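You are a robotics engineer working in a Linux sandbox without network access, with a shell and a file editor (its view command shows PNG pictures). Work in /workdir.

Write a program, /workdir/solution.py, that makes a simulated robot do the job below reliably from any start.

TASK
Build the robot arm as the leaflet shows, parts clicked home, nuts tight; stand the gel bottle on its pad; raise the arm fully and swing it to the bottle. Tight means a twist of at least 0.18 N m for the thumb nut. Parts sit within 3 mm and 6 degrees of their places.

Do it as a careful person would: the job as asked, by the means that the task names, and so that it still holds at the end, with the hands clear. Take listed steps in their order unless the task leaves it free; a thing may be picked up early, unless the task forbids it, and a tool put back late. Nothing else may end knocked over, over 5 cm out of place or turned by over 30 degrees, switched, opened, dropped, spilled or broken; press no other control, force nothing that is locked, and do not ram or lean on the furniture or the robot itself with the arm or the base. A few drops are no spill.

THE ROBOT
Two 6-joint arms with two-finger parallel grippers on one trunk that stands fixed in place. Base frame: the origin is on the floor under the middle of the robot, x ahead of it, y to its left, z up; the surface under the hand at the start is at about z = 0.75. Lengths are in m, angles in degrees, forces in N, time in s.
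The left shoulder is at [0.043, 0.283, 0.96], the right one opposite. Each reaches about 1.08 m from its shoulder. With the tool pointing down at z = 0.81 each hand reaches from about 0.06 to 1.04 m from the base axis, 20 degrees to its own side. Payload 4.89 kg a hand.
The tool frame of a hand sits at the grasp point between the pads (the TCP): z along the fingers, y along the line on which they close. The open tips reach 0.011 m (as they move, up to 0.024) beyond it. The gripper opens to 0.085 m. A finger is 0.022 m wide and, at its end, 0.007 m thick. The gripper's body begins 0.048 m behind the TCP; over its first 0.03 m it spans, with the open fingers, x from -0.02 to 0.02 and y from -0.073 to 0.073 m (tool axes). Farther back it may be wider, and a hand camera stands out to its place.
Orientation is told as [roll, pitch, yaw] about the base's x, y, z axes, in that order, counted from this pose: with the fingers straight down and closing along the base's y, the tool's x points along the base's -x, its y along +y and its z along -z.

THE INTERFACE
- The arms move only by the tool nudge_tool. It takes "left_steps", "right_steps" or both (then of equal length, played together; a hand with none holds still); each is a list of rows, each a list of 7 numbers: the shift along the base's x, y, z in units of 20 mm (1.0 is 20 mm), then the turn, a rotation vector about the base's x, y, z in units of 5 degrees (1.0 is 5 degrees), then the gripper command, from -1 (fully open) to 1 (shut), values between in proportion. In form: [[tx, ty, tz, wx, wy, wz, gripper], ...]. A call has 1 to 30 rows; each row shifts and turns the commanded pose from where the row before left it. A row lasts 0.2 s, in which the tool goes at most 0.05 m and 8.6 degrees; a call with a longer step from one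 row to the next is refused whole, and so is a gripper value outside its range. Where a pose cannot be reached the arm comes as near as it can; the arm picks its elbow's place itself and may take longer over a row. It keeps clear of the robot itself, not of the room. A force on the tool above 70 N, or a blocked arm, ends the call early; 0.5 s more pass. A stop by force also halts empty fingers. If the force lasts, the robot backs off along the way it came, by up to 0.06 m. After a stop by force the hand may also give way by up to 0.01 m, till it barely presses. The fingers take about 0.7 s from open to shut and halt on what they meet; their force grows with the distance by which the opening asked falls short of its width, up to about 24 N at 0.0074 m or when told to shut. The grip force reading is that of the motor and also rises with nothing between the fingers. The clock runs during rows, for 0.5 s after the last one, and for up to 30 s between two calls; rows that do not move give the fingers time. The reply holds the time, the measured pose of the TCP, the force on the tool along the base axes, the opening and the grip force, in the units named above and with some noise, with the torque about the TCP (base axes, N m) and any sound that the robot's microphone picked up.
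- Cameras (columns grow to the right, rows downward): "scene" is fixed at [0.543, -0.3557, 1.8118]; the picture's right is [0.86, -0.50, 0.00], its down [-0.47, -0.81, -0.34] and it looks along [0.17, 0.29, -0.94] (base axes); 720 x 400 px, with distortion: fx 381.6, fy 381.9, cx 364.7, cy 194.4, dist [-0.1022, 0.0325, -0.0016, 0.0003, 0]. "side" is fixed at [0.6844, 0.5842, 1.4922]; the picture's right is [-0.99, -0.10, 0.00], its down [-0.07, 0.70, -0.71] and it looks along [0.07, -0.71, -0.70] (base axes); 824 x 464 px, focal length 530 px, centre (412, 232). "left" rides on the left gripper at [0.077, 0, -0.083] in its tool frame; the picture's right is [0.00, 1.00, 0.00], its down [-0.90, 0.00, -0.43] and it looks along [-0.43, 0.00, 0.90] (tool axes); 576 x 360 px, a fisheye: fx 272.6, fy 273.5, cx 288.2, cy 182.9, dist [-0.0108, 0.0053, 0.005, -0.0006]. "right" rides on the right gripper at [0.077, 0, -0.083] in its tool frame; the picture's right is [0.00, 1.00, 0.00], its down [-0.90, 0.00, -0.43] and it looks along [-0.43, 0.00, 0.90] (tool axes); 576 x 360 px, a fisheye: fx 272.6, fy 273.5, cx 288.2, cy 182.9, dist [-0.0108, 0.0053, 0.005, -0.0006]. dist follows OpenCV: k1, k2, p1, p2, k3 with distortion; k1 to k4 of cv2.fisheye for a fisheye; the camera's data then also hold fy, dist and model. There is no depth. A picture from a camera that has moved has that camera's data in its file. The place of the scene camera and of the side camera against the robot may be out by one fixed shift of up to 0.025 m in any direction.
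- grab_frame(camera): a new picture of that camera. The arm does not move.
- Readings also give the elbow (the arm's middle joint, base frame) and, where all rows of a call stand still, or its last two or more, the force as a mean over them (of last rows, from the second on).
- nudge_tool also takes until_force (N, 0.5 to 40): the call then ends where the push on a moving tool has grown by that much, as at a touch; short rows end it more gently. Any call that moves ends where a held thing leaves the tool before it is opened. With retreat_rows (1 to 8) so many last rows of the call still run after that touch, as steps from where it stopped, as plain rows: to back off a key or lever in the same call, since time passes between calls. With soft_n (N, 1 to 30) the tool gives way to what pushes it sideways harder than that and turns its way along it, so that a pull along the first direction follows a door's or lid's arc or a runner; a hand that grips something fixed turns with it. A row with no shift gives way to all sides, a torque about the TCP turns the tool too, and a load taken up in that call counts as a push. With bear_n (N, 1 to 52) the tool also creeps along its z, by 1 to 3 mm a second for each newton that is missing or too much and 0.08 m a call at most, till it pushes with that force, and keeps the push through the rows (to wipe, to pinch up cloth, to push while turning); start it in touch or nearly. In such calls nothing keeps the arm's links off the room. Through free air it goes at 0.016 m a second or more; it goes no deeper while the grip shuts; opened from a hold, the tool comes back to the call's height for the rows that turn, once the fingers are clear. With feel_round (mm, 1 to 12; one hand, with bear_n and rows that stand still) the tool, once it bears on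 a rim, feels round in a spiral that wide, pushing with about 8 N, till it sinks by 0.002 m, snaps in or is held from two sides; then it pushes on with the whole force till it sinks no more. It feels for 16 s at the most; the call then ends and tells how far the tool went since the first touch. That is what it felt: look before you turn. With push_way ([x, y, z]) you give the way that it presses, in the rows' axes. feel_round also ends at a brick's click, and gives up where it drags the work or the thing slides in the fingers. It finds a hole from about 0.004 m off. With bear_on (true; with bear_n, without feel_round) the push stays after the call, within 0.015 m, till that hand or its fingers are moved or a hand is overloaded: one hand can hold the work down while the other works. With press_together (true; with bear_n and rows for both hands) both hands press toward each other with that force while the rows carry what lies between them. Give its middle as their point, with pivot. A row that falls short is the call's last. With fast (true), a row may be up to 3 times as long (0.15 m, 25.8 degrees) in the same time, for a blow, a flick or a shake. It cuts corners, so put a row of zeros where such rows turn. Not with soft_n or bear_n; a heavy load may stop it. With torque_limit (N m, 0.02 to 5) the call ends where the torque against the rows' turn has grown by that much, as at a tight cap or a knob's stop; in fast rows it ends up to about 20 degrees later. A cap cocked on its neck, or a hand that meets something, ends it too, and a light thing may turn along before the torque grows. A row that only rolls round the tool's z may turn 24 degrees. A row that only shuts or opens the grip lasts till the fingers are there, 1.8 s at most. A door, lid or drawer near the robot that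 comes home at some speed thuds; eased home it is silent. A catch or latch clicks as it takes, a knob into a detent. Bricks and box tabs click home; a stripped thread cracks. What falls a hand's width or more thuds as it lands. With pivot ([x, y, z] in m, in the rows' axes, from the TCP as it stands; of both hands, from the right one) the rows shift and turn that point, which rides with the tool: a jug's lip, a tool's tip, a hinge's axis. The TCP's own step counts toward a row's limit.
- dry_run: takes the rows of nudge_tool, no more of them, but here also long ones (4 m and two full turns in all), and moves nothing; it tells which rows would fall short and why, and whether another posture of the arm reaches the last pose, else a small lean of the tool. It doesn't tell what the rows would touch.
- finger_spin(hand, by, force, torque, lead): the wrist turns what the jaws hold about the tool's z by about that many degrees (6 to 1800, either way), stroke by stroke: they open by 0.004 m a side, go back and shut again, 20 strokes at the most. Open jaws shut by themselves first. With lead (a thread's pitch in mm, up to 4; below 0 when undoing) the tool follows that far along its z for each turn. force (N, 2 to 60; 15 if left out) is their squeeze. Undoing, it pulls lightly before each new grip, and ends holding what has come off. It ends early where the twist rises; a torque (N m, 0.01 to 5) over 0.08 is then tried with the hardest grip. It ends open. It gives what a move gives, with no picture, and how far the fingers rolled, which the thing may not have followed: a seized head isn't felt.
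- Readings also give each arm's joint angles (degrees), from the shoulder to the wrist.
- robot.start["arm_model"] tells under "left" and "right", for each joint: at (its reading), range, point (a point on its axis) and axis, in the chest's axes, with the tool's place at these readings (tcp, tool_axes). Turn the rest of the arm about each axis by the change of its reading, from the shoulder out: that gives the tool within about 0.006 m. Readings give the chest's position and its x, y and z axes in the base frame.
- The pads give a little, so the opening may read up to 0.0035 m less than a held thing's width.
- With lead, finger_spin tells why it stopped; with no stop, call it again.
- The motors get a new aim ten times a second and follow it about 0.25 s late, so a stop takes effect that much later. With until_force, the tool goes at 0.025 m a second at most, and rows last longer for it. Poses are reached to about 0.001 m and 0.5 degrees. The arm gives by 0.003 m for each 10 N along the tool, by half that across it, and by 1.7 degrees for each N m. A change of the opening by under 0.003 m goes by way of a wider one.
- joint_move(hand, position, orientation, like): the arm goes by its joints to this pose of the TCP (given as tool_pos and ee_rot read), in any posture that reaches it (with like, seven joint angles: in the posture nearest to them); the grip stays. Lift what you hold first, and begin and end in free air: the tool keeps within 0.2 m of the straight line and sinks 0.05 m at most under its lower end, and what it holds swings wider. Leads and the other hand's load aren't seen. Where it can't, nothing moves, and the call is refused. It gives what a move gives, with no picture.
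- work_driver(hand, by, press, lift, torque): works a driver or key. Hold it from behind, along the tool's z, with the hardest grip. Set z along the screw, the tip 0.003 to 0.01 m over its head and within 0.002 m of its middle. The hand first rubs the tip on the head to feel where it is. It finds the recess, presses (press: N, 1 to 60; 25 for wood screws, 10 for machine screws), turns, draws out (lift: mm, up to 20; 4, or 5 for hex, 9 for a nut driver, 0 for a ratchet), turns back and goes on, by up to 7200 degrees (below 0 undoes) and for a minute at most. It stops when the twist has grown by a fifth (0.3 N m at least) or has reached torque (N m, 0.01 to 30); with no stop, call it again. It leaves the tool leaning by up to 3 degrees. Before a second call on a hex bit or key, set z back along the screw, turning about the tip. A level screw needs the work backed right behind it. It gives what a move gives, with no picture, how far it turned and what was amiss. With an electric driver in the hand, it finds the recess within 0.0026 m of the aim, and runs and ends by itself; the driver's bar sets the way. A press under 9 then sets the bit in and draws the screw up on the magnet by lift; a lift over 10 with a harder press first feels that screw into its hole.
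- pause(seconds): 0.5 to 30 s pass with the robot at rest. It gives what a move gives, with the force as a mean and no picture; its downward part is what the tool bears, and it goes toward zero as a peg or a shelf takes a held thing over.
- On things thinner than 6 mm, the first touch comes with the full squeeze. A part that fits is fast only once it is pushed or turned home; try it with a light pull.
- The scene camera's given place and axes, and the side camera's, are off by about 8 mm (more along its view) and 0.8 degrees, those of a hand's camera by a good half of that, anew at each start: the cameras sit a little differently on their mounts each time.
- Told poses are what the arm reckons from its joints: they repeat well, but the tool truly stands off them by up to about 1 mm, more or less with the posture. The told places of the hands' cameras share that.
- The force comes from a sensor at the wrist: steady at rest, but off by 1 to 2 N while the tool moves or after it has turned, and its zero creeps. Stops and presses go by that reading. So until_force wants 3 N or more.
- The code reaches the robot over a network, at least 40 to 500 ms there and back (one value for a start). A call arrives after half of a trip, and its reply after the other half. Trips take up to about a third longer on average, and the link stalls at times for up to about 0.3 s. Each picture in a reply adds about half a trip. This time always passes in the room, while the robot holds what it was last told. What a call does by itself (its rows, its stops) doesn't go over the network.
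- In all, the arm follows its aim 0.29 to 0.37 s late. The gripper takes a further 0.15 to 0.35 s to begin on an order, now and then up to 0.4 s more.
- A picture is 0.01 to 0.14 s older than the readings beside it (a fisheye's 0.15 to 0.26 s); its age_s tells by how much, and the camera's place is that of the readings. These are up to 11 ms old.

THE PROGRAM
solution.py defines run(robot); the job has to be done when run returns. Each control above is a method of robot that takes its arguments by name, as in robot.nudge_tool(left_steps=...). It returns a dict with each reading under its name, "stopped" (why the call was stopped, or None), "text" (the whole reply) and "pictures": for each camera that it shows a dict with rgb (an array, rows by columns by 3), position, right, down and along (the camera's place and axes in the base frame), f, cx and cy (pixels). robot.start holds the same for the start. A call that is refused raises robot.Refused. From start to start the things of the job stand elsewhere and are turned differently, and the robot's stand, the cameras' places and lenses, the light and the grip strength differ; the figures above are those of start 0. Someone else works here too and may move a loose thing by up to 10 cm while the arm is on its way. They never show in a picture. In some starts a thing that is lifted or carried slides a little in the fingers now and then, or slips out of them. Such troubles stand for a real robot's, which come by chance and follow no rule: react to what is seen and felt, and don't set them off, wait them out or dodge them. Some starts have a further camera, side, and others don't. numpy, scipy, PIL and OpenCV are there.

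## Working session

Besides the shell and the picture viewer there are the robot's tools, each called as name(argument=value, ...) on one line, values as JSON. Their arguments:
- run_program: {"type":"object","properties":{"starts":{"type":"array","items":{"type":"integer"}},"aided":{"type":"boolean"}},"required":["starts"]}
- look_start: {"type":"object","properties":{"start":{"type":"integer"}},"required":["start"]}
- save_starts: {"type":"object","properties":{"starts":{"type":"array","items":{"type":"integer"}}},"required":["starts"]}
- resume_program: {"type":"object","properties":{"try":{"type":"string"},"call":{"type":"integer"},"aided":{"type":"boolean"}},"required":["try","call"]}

Start 0 reads:
clock: 0.0
left_tool_pos: [0.5864, 0.2186, 1.0646]
left_ee_rot: [0.0, 0.0, 0.0]
left_ft_force: [0.0, 0.0, 0.0]
left_wrist_torque: [0.0, 0.0, 0.0]
left_finger_gap: 0.0853
left_finger_force: 0.1
left_joint angles: [7.2, 8.4, 0.0, 92.4, 100.9, 90.0, 7.2]
left_elbow: [0.1209, 0.4051, 1.3799]
right_tool_pos: [0.638, -0.319, 1.0052]
right_ee_rot: [0.0, 0.0, 0.0]
right_ft_force: [0.0, 0.0, 0.0]
right_wrist_torque: [0.0, 0.0, 0.0]
right_finger_gap: 0.0853
right_finger_force: 0.1
right_joint angles: [-3.3, 13.6, 0.0, 95.1, 108.8, 90.0, -3.3]
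right_elbow: [0.1601, -0.4188, 1.3732]
chest position: [-0.0001, 0.0001, 0.9599]
chest axes: [[1.0, -0.0002, 0.0], [0.0002, 1.0, 0.0], [0.0, 0.0, 1.0]]
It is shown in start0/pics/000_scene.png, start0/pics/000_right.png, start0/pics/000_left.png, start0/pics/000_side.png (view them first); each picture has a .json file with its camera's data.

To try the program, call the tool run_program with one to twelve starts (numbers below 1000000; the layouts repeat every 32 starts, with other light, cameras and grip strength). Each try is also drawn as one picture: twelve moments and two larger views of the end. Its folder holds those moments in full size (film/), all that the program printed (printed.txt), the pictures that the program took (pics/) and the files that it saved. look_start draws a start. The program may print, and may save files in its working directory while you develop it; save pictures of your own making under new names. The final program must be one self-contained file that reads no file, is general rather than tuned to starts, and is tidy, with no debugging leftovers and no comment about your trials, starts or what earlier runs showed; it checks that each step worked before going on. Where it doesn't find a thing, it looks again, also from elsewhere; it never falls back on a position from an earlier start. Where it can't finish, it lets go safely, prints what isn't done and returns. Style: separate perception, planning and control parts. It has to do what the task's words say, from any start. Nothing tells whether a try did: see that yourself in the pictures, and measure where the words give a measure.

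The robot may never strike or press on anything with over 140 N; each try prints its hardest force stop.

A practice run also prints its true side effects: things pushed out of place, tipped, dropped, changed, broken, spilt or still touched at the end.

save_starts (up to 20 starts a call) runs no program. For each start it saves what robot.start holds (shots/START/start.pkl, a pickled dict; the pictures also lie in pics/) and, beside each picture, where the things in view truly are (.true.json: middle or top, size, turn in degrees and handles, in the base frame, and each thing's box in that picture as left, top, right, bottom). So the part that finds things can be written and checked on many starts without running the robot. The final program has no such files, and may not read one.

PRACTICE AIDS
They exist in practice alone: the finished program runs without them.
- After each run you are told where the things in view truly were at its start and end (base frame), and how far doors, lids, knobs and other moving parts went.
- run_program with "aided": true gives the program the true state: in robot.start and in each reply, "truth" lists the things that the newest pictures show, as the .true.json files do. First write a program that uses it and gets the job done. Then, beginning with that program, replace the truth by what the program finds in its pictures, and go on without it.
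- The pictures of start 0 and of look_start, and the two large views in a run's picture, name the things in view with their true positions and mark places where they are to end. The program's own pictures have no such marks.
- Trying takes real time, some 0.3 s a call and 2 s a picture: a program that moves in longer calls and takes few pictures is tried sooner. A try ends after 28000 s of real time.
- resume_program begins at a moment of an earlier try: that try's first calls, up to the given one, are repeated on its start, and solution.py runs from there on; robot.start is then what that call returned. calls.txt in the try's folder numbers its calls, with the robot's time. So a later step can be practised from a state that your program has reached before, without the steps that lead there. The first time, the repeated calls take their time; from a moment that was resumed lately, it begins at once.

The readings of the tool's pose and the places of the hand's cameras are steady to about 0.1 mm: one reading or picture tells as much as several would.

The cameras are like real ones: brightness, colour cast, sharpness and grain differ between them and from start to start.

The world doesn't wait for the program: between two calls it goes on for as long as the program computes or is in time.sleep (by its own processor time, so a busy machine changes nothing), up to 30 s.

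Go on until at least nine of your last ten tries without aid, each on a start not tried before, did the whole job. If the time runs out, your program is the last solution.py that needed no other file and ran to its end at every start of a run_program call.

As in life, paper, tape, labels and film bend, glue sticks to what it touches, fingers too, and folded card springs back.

```bash
cd /workdir; ls -laR . | head -100; nproc; free -g; python3 -V; pip list 2>/dev/null | head -100
```

```text
.:
total 16
drwxr-xr-x  4 agent agent 4096 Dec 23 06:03 .
drwxr-xr-x 22 root  root  4096 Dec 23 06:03 ..
drwxr-xr-x  2 agent agent 4096 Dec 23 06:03 pics
drwxr-xr-x  3 agent agent 4096 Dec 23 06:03 start0

./pics:
total 8
drwxr-xr-x 2 agent agent 4096 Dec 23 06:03 .
drwxr-xr-x 4 agent agent 4096 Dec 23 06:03 ..

./start0:
total 12
drwxr-xr-x 3 agent agent 4096 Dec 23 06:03 .
drwxr-xr-x 4 agent agent 4096 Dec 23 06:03 ..
drwxr-xr-x 2 agent agent 4096 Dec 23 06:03 pics

./start0/pics:
total 1708
drwxr-xr-x 2 agent agent   4096 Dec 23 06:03 .
drwxr-xr-x 3 agent agent   4096 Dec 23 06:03 ..
-rw-r--r-- 1 agent agent    270 Jan  1  1970 000_left.json
-rw-r--r-- 1 agent agent 329094 Jan  1  1970 000_left.png
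-rw-r--r-- 1 agent agent    269 Jan  1  1970 000_right.json
-rw-r--r-- 1 agent agent 288773 Jan  1  1970 000_right.png
-rw-r--r-- 1 agent agent    277 Jan  1  1970 000_scene.json
-rw-r--r-- 1 agent agent 459094 Jan  1  1970 000_scene.png
-rw-r--r-- 1 agent agent    197 Jan  1  1970 000_side.json
-rw-r--r-- 1 agent agent 636937 Jan  1  1970 000_side.png
2
               total        used        free      shared  buff/cache   available
Mem:               3           0           3           0           0           3
Swap:              0           0           0
Python 3.13.15
```

View /workdir/start0/pics/000_scene.png

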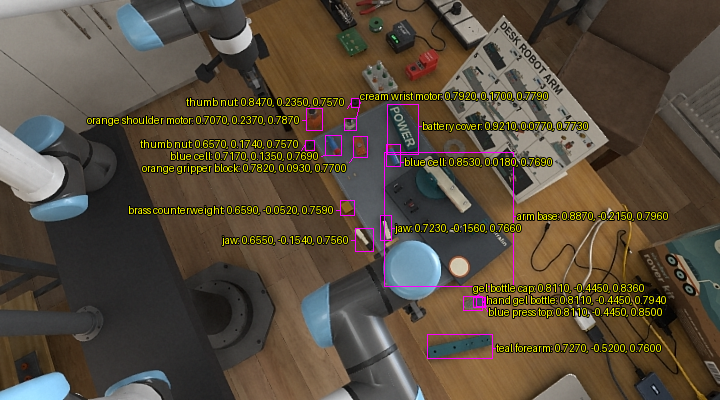

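View /workdir/start0/pics/000_side.png

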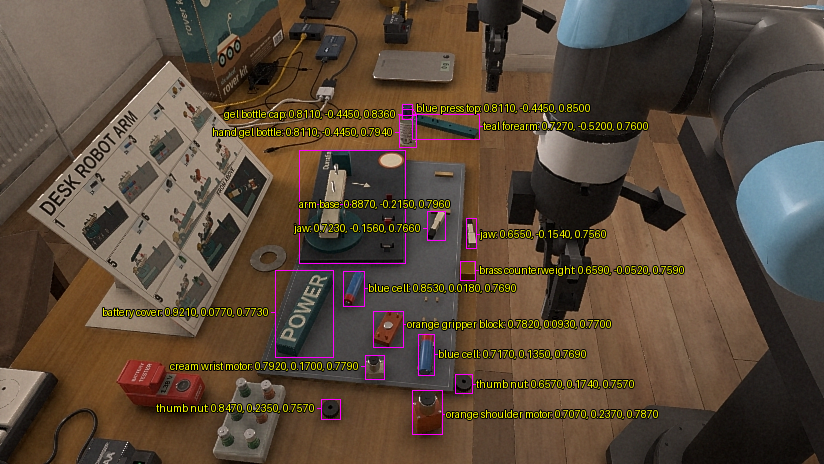

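View /workdir/start0/pics/000_left.png

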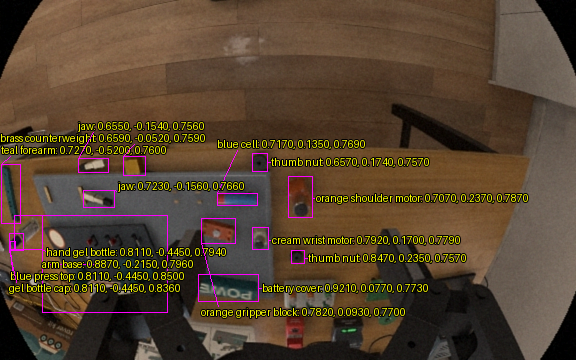

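View /workdir/start0/pics/000_right.png

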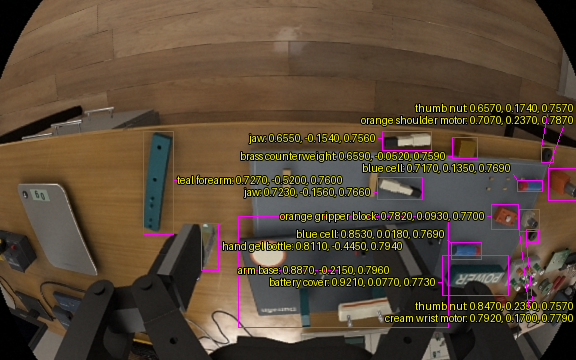

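save_starts(starts=[0,1,2,3,4,5,6,7,8,9,10,11,12,13,14,15])

```text
shots/0: start.pkl, pics/000_scene.true.json, pics/000_right.true.json, pics/000_left.true.json, pics/000_side.true.json
shots/1: start.pkl, pics/000_scene.true.json, pics/000_right.true.json, pics/000_left.true.json, pics/000_side.true.json
shots/2: start.pkl, pics/000_scene.true.json, pics/000_right.true.json, pics/000_left.true.json, pics/000_side.true.json
shots/3: start.pkl, pics/000_scene.true.json, pics/000_right.true.json, pics/000_left.true.json, pics/000_side.true.json
shots/4: start.pkl, pics/000_scene.true.json, pics/000_right.true.json, pics/000_left.true.json, pics/000_side.true.json
shots/5: start.pkl, pics/000_scene.true.json, pics/000_right.true.json, pics/000_left.true.json, pics/000_side.true.json
shots/6: start.pkl, pics/000_scene.true.json, pics/000_right.true.json, pics/000_left.true.json, pics/000_side.true.json
shots/7: start.pkl, pics/000_scene.true.json, pics/000_right.true.json, pics/000_left.true.json, pics/000_side.true.json
shots/8: start.pkl, pics/000_scene.true.json, pics/000_right.true.json, pics/000_left.true.json, pics/000_side.true.json
shots/9: start.pkl, pics/000_scene.true.json, pics/000_right.true.json, pics/000_left.true.json, pics/000_side.true.json
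shots/10: start.pkl, pics/000_scene.true.json, pics/000_right.true.json, pics/000_left.true.json, pics/000_side.true.json
shots/11: start.pkl, pics/000_scene.true.json, pics/000_right.true.json, pics/000_left.true.json, pics/000_side.true.json
shots/12: start.pkl, pics/000_scene.true.json, pics/000_right.true.json, pics/000_left.true.json, pics/000_side.true.json
shots/13: start.pkl, pics/000_scene.true.json, pics/000_right.true.json, pics/000_left.true.json, pics/000_side.true.json
shots/14: start.pkl, pics/000_scene.true.json, pics/000_right.true.json, pics/000_left.true.json, pics/000_side.true.json
shots/15: start.pkl, pics/000_scene.true.json, pics/000_right.true.json, pics/000_left.true.json, pics/000_side.true.json
```

```bash
cd /workdir; cat start0/pics/*.json; python3 -c "
import numpy, scipy, cv2, PIL
print(numpy.__version__, scipy.__version__, cv2.__version__, PIL.__version__)
"; python3 -c "import matplotlib" ; python3 -c "import sklearn"; python3 -c "import torch"; python3 -c "import numba"; which gcc g++ cc; df -h /workdir
```

```text
{"position": [0.5092, 0.2189, 1.148], "right": [-0.0008, 1.0, 0.0014], "down": [0.9021, 0.0002, 0.4315], "along": [0.4315, 0.0017, -0.9021], "f": 272.6, "cx": 288.2, "cy": 182.9, "fy": 273.5, "dist": [-0.0108, 0.0053, 0.005, -0.0006], "model": "fisheye", "age_s": 0.251}{"position": [0.5618, -0.3193, 1.0885], "right": [-0.0008, 1.0, 0.002], "down": [0.902, -0.0002, 0.4317], "along": [0.4317, 0.0021, -0.902], "f": 272.6, "cx": 288.2, "cy": 182.9, "fy": 273.5, "dist": [-0.0108, 0.0053, 0.005, -0.0006], "model": "fisheye", "age_s": 0.22}{"position": [0.543, -0.3557, 1.8118], "right": [0.8638, -0.5038, 0.0], "down": [-0.4744, -0.8135, -0.3365], "along": [0.1695, 0.2906, -0.9417], "f": 381.6, "cx": 364.7, "cy": 194.4, "fy": 381.9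, "dist": [-0.1022, 0.0325, -0.0016, 0.0003, 0], "model": "radial", "age_s": 0.107}{"position": [0.6844, 0.5842, 1.4922], "right": [-0.9948, -0.1021, 0.0], "down": [-0.0715, 0.6968, -0.7137], "along": [0.0729, -0.71, -0.7005], "f": 529.7, "cx": 412.0, "cy": 232.0, "age_s": 0.093}2.3.5 1.16.1 4.12.0 12.3.0
Filesystem      Size  Used Avail Use% Mounted on
/dev/vda        252G  1.4G   80G   2% /Traceback (most recent call last):
  File "<string>", line 1, in <module>
    import matplotlib
ModuleNotFoundError: No module named 'matplotlib'
Traceback (most recent call last):
  File "<string>", line 1, in <module>
    import sklearn
ModuleNotFoundError: No module named 'sklearn'
Traceback (most recent call last):
  File "<string>", line 1, in <module>
    import torch
ModuleNotFoundError: No module named 'torch'
Traceback (most recent call last):
  File "<string>", line 1, in <module>
    import numba
ModuleNotFoundError: No module named 'numba'
which: no gcc in (/usr/local/sbin:/usr/local/bin:/usr/sbin:/usr/bin:/sbin:/bin)
which: no g++ in (/usr/local/sbin:/usr/local/bin:/usr/sbin:/usr/bin:/sbin:/bin)
which: no cc in (/usr/local/sbin:/usr/local/bin:/usr/sbin:/usr/bin:/sbin:/bin)
```

```bash
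cd /workdir; ls shots/0 shots/0/pics; cat shots/0/pics/000_scene.true.json; echo; python3 -c "
import pickle
d=pickle.load(open('shots/0/start.pkl','rb'))
for k,v in d.items():
    if k=='pictures':
        for c,p in v.items(): print(c,{kk:(vv.shape if kk=='rgb' else vv) for kk,vv in p.items()})
    else: print(k,':',v)
"
```

```text
shots/0:
pics
start.pkl

shots/0/pics:
000_left.json
000_left.png
000_left.true.json
000_right.json
000_right.png
000_right.true.json
000_scene.json
000_scene.png
000_scene.true.json
000_side.json
000_side.png
000_side.true.json
{"time_s": 0.0, "things": [{"name": "arm base", "centre": [0.887, -0.215, 0.796], "size": [0.34, 0.19, 0.072], "yaw": -84.0, "tilt": 0, "foot_top_z": [0.76, 0.832], "box": [384, 152, 513, 286]}, {"name": "teal forearm", "centre": [0.727, -0.52, 0.76], "size": [0.165, 0.028, 0.02], "yaw": -19.0, "tilt": 0, "foot_top_z": [0.75, 0.77], "box": [427, 334, 492, 358]}, {"name": "hand gel bottle", "centre": [0.811, -0.445, 0.794], "size": [0.038, 0.025, 0.089], "yaw": -7.0, "tilt": 0, "foot_top_z": [0.75, 0.839], "box": [463, 296, 482, 310]}, {"name": "blue cell", "centre": [0.717, 0.135, 0.769], "size": [0.065, 0.018, 0.018], "yaw": -90.0, "tilt": 0, "foot_top_z": [0.76, 0.778], "box": [325, 135, 341, 155]}, {"name": "blue cell", "centre": [0.853, 0.018, 0.769], "size": [0.065, 0.018, 0.018], "yaw": 82.0, "tilt": 0, "foot_top_z": [0.76, 0.778], "box": [386, 144, 400, 166]}, {"name": "battery cover", "centre": [0.921, 0.077, 0.773], "size": [0.155, 0.032, 0.027], "yaw": -99.0, "tilt": 0, "foot_top_z": [0.76, 0.787], "box": [387, 104, 418, 154]}, {"name": "orange shoulder motor", "centre": [0.707, 0.237, 0.787], "size": [0.036, 0.026, 0.075], "yaw": 21.0, "tilt": 0, "foot_top_z": [0.75, 0.825], "box": [306, 108, 322, 130]},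 {"name": "brass counterweight", "centre": [0.659, -0.052, 0.759], "size": [0.026, 0.03, 0.018], "yaw": -178.0, "tilt": 0, "foot_top_z": [0.75, 0.768], "box": [340, 200, 354, 215]}, {"name": "thumb nut", "centre": [0.657, 0.174, 0.757], "size": [0.025, 0.025, 0.014], "yaw": 29.0, "tilt": 0, "foot_top_z": [0.75, 0.764], "box": [305, 140, 314, 150]}, {"name": "thumb nut", "centre": [0.847, 0.235, 0.757], "size": [0.025, 0.025, 0.014], "yaw": -116.0, "tilt": 0, "foot_top_z": [0.75, 0.764], "box": [351, 98, 359, 107]}, {"name": "cream wrist motor", "centre": [0.792, 0.17, 0.779], "size": [0.028, 0.022, 0.038], "yaw": -173.0, "tilt": 0, "foot_top_z": [0.76, 0.798], "box": [344, 118, 356, 130]}, {"name": "orange gripper block", "centre": [0.782, 0.093, 0.77], "size": [0.028, 0.058, 0.021], "yaw": 164.0, "tilt": 0, "foot_top_z": [0.76, 0.781], "box": [353, 136, 367, 157]}, {"name": "jaw", "centre": [0.723, -0.156, 0.766], "size": [0.07, 0.013, 0.013], "yaw": 74.0, "tilt": 0, "foot_top_z": [0.76, 0.773], "box": [380, 215, 391, 240]}, {"name": "jaw", "centre": [0.655, -0.154, 0.756], "size": [0.07, 0.013, 0.013], "yaw": -83.0, "tilt": 0, "foot_top_z": [0.75, 0.763], "box": [355, 228, 373, 251]}, {"name": "blue press top", "centre": [0.811, -0.445, 0.85], "handles": [[0.81, -0.452, 0.852]], "moves": "turns", "axis": [0.99, -0.12, 0.0], "pivot": [0.811, -0.445, 0.849], "now": 0.0, "shut_open": [0.0, 20.0], "box": [476, 297, 484, 306]}, {"name": "gel bottle cap", "centre": [0.811, -0.445, 0.836], "size": [0.023, 0.023, 0.02], "yaw": -7.0, "tilt": 0, "foot_top_z": [0.826, 0.846], "box": [473, 297, 485, 307]}]}
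stopped : None
text : clock: 0.0
left_tool_pos: [0.5864, 0.2186, 1.0646]
left_ee_rot: [0.0, 0.0, 0.0]
left_ft_force: [0.0, 0.0, 0.0]
left_wrist_torque: [0.0, 0.0, 0.0]
left_finger_gap: 0.0853
left_finger_force: 0.1
left_joint angles: [7.2, 8.4, 0.0, 92.4, 100.9, 90.0, 7.2]
left_elbow: [0.1209, 0.4051, 1.3799]
right_tool_pos: [0.638, -0.319, 1.0052]
right_ee_rot: [0.0, 0.0, 0.0]
right_ft_force: [0.0, 0.0, 0.0]
right_wrist_torque: [0.0, 0.0, 0.0]
right_finger_gap: 0.0853
right_finger_force: 0.1
right_joint angles: [-3.3, 13.6, 0.0, 95.1, 108.8, 90.0, -3.3]
right_elbow: [0.1601, -0.4188, 1.3732]
chest position: [-0.0001, 0.0001, 0.9599]
chest axes: [[1.0, -0.0002, 0.0], [0.0002, 1.0, 0.0], [0.0, 0.0, 1.0]]
clock : 0.0
left_tool_pos : [0.5864, 0.2186, 1.0646]
left_ee_rot : [0.0, 0.0, 0.0]
left_ft_force : [0.0, 0.0, 0.0]
left_wrist_torque : [0.0, 0.0, 0.0]
left_finger_gap : 0.0853
left_finger_force : 0.1
left_joint angles : [7.2, 8.4, 0.0, 92.4, 100.9, 90.0, 7.2]
left_elbow : [0.1209, 0.4051, 1.3799]
right_tool_pos : [0.638, -0.319, 1.0052]
right_ee_rot : [0.0, 0.0, 0.0]
right_ft_force : [0.0, 0.0, 0.0]
right_wrist_torque : [0.0, 0.0, 0.0]
right_finger_gap : 0.0853
right_finger_force : 0.1
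right_joint angles : [-3.3, 13.6, 0.0, 95.1, 108.8, 90.0, -3.3]
right_elbow : [0.1601, -0.4188, 1.3732]
chest position : [-0.0001, 0.0001, 0.9599]
chest axes : [[1.0, -0.0002, 0.0], [0.0002, 1.0, 0.0], [0.0, 0.0, 1.0]]
scene {'position': array([ 0.543 , -0.3557,  1.8118]), 'right': array([ 0.8638, -0.5038,  0.    ]), 'down': array([-0.4744, -0.8135, -0.3365]), 'along': array([ 0.1695,  0.2906, -0.9417]), 'f': 381.6, 'cx': 364.7, 'cy': 194.4, 'fy': 381.9, 'dist': array([-0.1022,  0.0325, -0.0016,  0.0003,  0.    ]), 'model': 'radial', 'age_s': 0.107, 'rgb': (400, 720, 3)}
right {'position': array([ 0.5618, -0.3193,  1.0885]), 'right': array([-8.e-04,  1.e+00,  2.e-03]), 'down': array([ 9.020e-01, -2.000e-04,  4.317e-01]), 'along': array([ 0.4317,  0.0021, -0.902 ]), 'f': 272.6, 'cx': 288.2, 'cy': 182.9, 'fy': 273.5, 'dist': array([-0.0108,  0.0053,  0.005 , -0.0006]), 'model': 'fisheye', 'age_s': 0.22, 'rgb': (360, 576, 3)}
left {'position': array([0.5092, 0.2189, 1.148 ]), 'right': array([-8.0e-04,  1.0e+00,  1.4e-03]), 'down': array([9.021e-01, 2.000e-04, 4.315e-01]), 'along': array([ 0.4315,  0.0017, -0.9021]), 'f': 272.6, 'cx': 288.2, 'cy': 182.9, 'fy': 273.5, 'dist': array([-0.0108,  0.0053,  0.005 , -0.0006]), 'model': 'fisheye', 'age_s': 0.251, 'rgb': (360, 576, 3)}
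side {'position': array([0.6844, 0.5842, 1.4922]), 'right': array([-0.9948, -0.1021,  0.    ]), 'down': array([-0.0715,  0.6968, -0.7137]), 'along': array([ 0.0729, -0.71  , -0.7005]), 'f': 529.7, 'cx': 412.0, 'cy': 232.0, 'age_s': 0.093, 'rgb': (464, 824, 3)}
arm_model : {'left': {'at': [7.17, 8.42, 0.0, 92.42, 100.87, 89.98, 7.17], 'range': [[-170.0, 170.0], [-95.0, 112.0], [0.0, 0.0], [2.0, 164.0], [-66.0, 273.0], [-170.0, 170.0], [-175.0, 175.0]], 'point': [[0.06, 0.42, 0.0], [0.0428, 0.2831, 0.0], [0.0428, 0.2831, 0.0], [0.1209, 0.4053, 0.4204], [0.5029, 0.3573, 0.3467], [0.4871, 0.2313, 0.3467], [0.5863, 0.2187, 0.2468]], 'axis': [[0.0, 0.0, -1.0], [0.1247, 0.9922, 0.0], [0.0, 0.0, 0.0], [0.1247, 0.9922, 0.0], [-0.1247, -0.9922, 0.0], [0.9922, -0.1247, 0.0005], [-0.0005, 0.0004, 1.0]], 'slides': [False, False, False, False, False, False, False], 'tcp': [0.5864, 0.2187, 0.1047], 'tool_axes': [[-1.0, 0.0, -0.0005], [0.0, 1.0, -0.0004], [0.0005, -0.0004, -1.0]]}, 'right': {'at': [-3.29, 13.62, 0.0, 95.12, 108.77, 90.0, -3.27], 'range': [[-170.0, 170.0], [-95.0, 112.0], [0.0, 0.0], [2.0, 164.0], [-66.0, 273.0], [-170.0, 170.0], [-175.0, 175.0]], 'point': [[0.06, -0.42, 0.0], [0.0679, -0.2822, 0.0], [0.0679, -0.2822, 0.0], [0.1603, -0.4188, 0.4131], [0.5309, -0.44, 0.2871], [0.5382, -0.3133, 0.2871], [0.6381, -0.319, 0.1872]], 'axis': [[0.0, 0.0, 1.0], [0.0574, 0.9984, 0.0], [0.0, 0.0, 0.0], [0.0574, 0.9984, 0.0], [-0.0574, -0.9984, 0.0], [-0.9984, 0.0574, -0.0006], [0.0006, 0.0, -1.0]], 'slides': [False, False, False, False, False, False, False], 'tcp': [0.6382, -0.319, 0.0452], 'tool_axes': [[-1.0, 0.0003, -0.0006], [0.0003, 1.0, 0.0], [0.0006, 0.0, -1.0]]}}
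```

```bash
cd /workdir; mkdir -p tmp; python3 -c "
import cv2,numpy as np
for cam in ['scene','side']:
  for g in range(2):
    ims=[]
    for s in range(g*8,g*8+8):
        im=cv2.imread(f'shots/{s}/pics/000_{cam}.png')
        if im is None: im=np.zeros_like(ims[0])
        cv2.putText(im,str(s),(5,25),0,1,(0,255,255),2)
        ims.append(im)
    m=np.vstack([np.hstack(ims[i:i+2]) for i in range(0,8,2)])
    cv2.imwrite(f'tmp/m_{cam}{g}.png',m)
im=cv2.imread('shots/0/pics/000_side.png')
cv2.imwrite('tmp/a.png',cv2.resize(im[40:464,0:520],None,fx=3,fy=3,interpolation=cv2.INTER_CUBIC))
"
```

```text
(no output)
```

View /workdir/tmp/m_scene0.png

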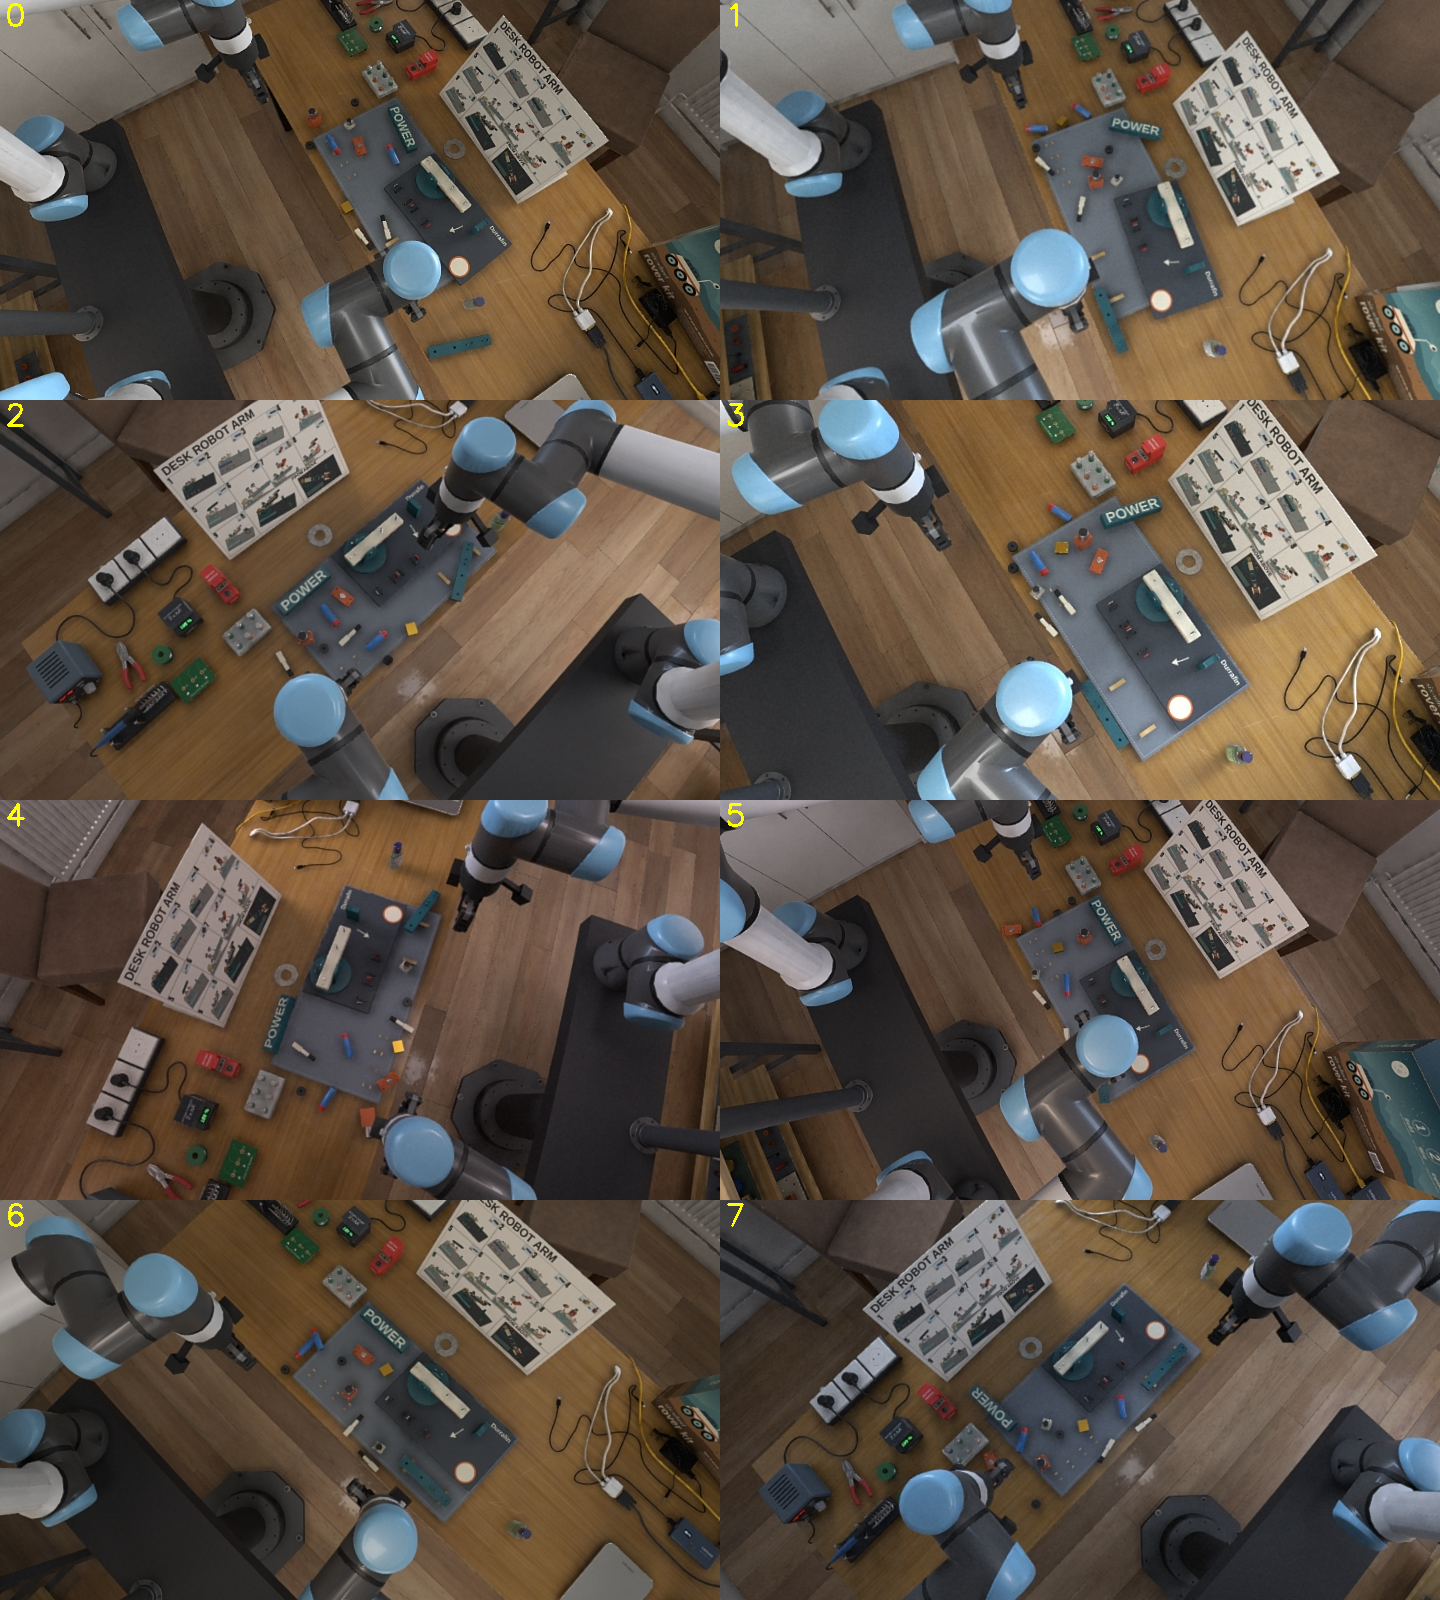

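View /workdir/tmp/a.png

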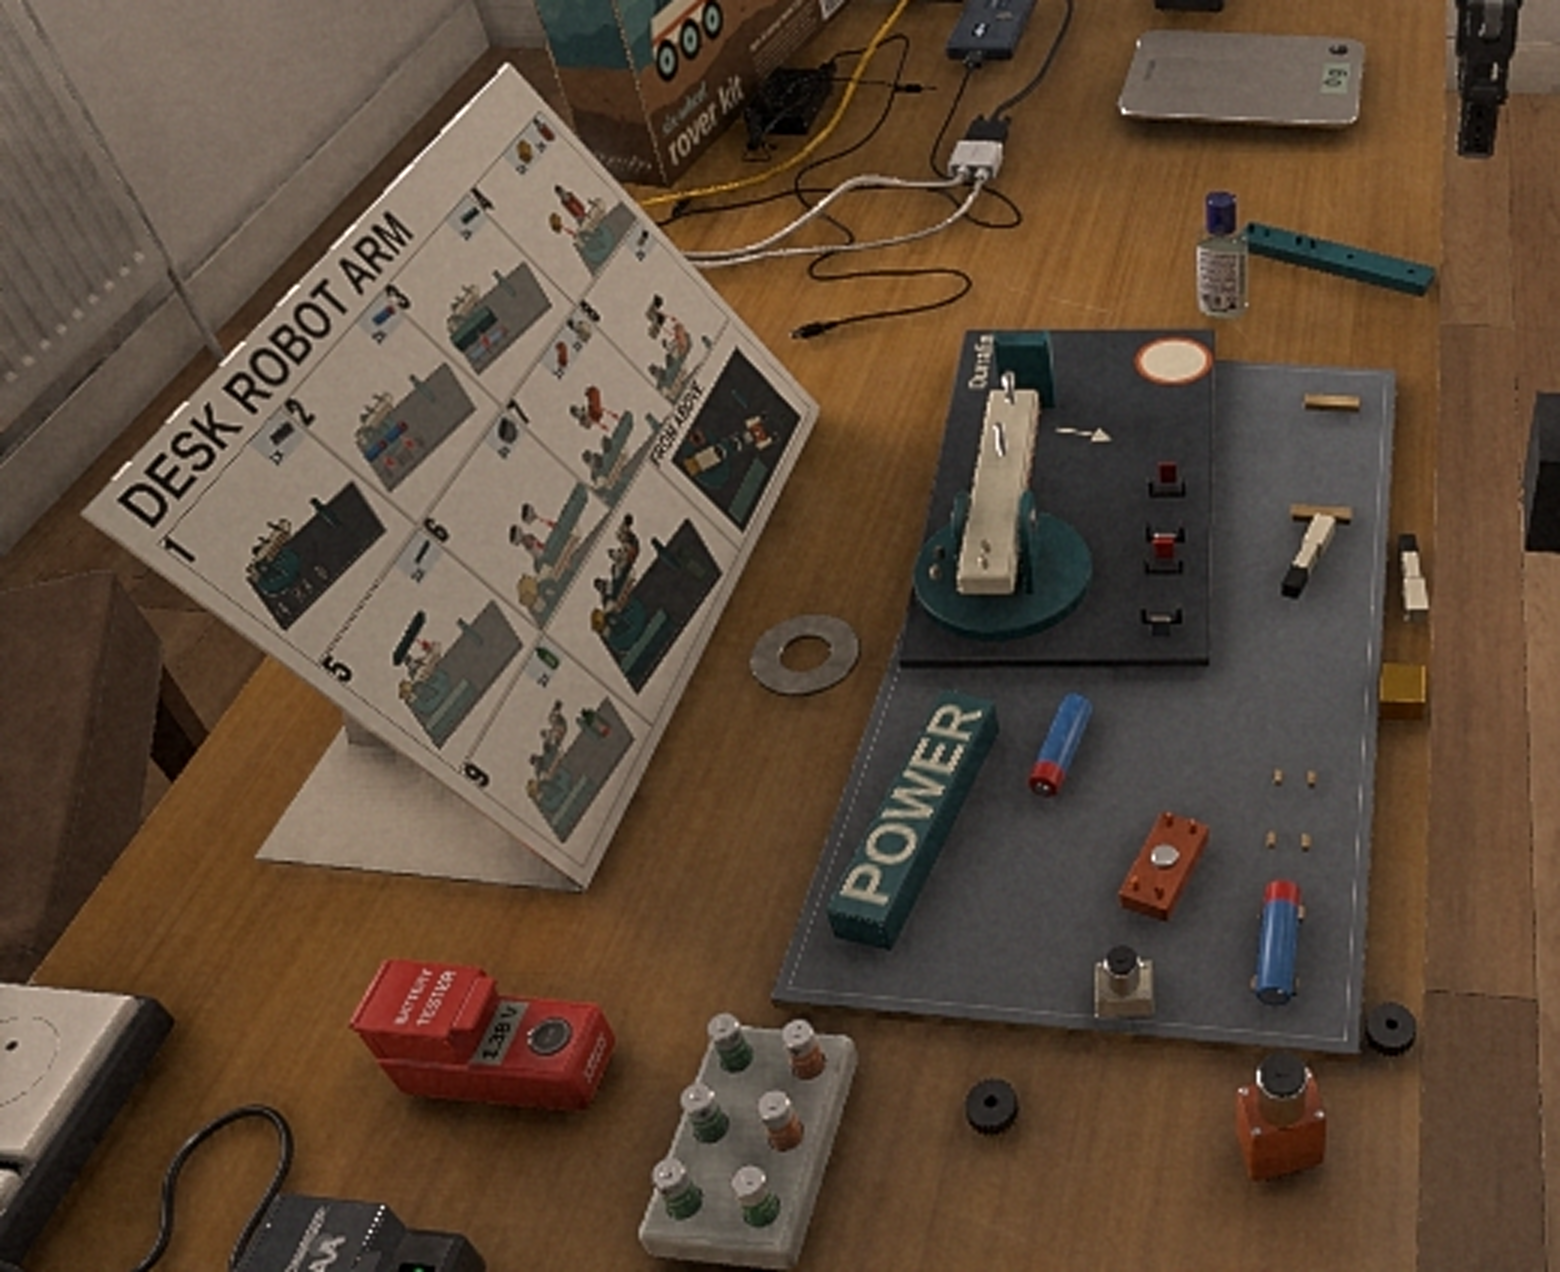

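look_start(start=3)

```text
clock: 0.0
left_tool_pos: [0.5221, 0.2036, 1.0634]
left_ee_rot: [0.0, 0.0, 0.0]
left_ft_force: [0.0, 0.0, 0.0]
left_wrist_torque: [0.0, 0.0, 0.0]
left_finger_gap: 0.0851
left_finger_force: 0.1
left_joint angles: [9.9, 1.1, 0.0, 100.6, 101.7, 90.0, 9.8]
left_elbow: [0.0669, 0.412, 1.385]
right_tool_pos: [0.5369, -0.1616, 1.0254]
right_ee_rot: [-0.1, 0.0, -0.1]
right_ft_force: [0.0, 0.0, 0.0]
right_wrist_torque: [0.0, 0.0, 0.0]
right_finger_gap: 0.0851
right_finger_force: 0.0
right_joint angles: [14.2, 6.9, 0.0, 100.1, 107.0, 90.1, 14.3]
right_elbow: [0.1081, -0.401, 1.382]
chest position: [-0.0, 0.0, 0.96]
chest axes: [[1.0, -0.0002, 0.0], [0.0002, 1.0, 0.0], [0.0, 0.0, 1.0]]
pictures: runs/002_start3/pics/000_scene.png, runs/002_start3/pics/000_right.png, runs/002_start3/pics/000_left.png, runs/002_start3/pics/000_side.png
```

save_starts(starts=[16,17,18,19,20,21,22,23,24,25,26,27,28,29,30,31])

```text
shots/16: start.pkl, pics/000_scene.true.json, pics/000_right.true.json, pics/000_left.true.json, pics/000_side.true.json
shots/17: start.pkl, pics/000_scene.true.json, pics/000_right.true.json, pics/000_left.true.json, pics/000_side.true.json
shots/18: start.pkl, pics/000_scene.true.json, pics/000_right.true.json, pics/000_left.true.json, pics/000_side.true.json
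shots/19: start.pkl, pics/000_scene.true.json, pics/000_right.true.json, pics/000_left.true.json, pics/000_side.true.json
shots/20: start.pkl, pics/000_scene.true.json, pics/000_right.true.json, pics/000_left.true.json, pics/000_side.true.json
shots/21: start.pkl, pics/000_scene.true.json, pics/000_right.true.json, pics/000_left.true.json, pics/000_side.true.json
shots/22: start.pkl, pics/000_scene.true.json, pics/000_right.true.json, pics/000_left.true.json, pics/000_side.true.json
shots/23: start.pkl, pics/000_scene.true.json, pics/000_right.true.json, pics/000_left.true.json, pics/000_side.true.json
shots/24: start.pkl, pics/000_scene.true.json, pics/000_right.true.json, pics/000_left.true.json, pics/000_side.true.json
shots/25: start.pkl, pics/000_scene.true.json, pics/000_right.true.json, pics/000_left.true.json, pics/000_side.true.json
shots/26: start.pkl, pics/000_scene.true.json, pics/000_right.true.json, pics/000_left.true.json, pics/000_side.true.json
shots/27: start.pkl, pics/000_scene.true.json, pics/000_right.true.json, pics/000_left.true.json, pics/000_side.true.json
shots/28: start.pkl, pics/000_scene.true.json, pics/000_right.true.json, pics/000_left.true.json, pics/000_side.true.json
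shots/29: start.pkl, pics/000_scene.true.json, pics/000_right.true.json, pics/000_left.true.json, pics/000_side.true.json
shots/30: start.pkl, pics/000_scene.true.json, pics/000_right.true.json, pics/000_left.true.json, pics/000_side.true.json
shots/31: start.pkl, pics/000_scene.true.json, pics/000_right.true.json, pics/000_left.true.json, pics/000_side.true.json
```

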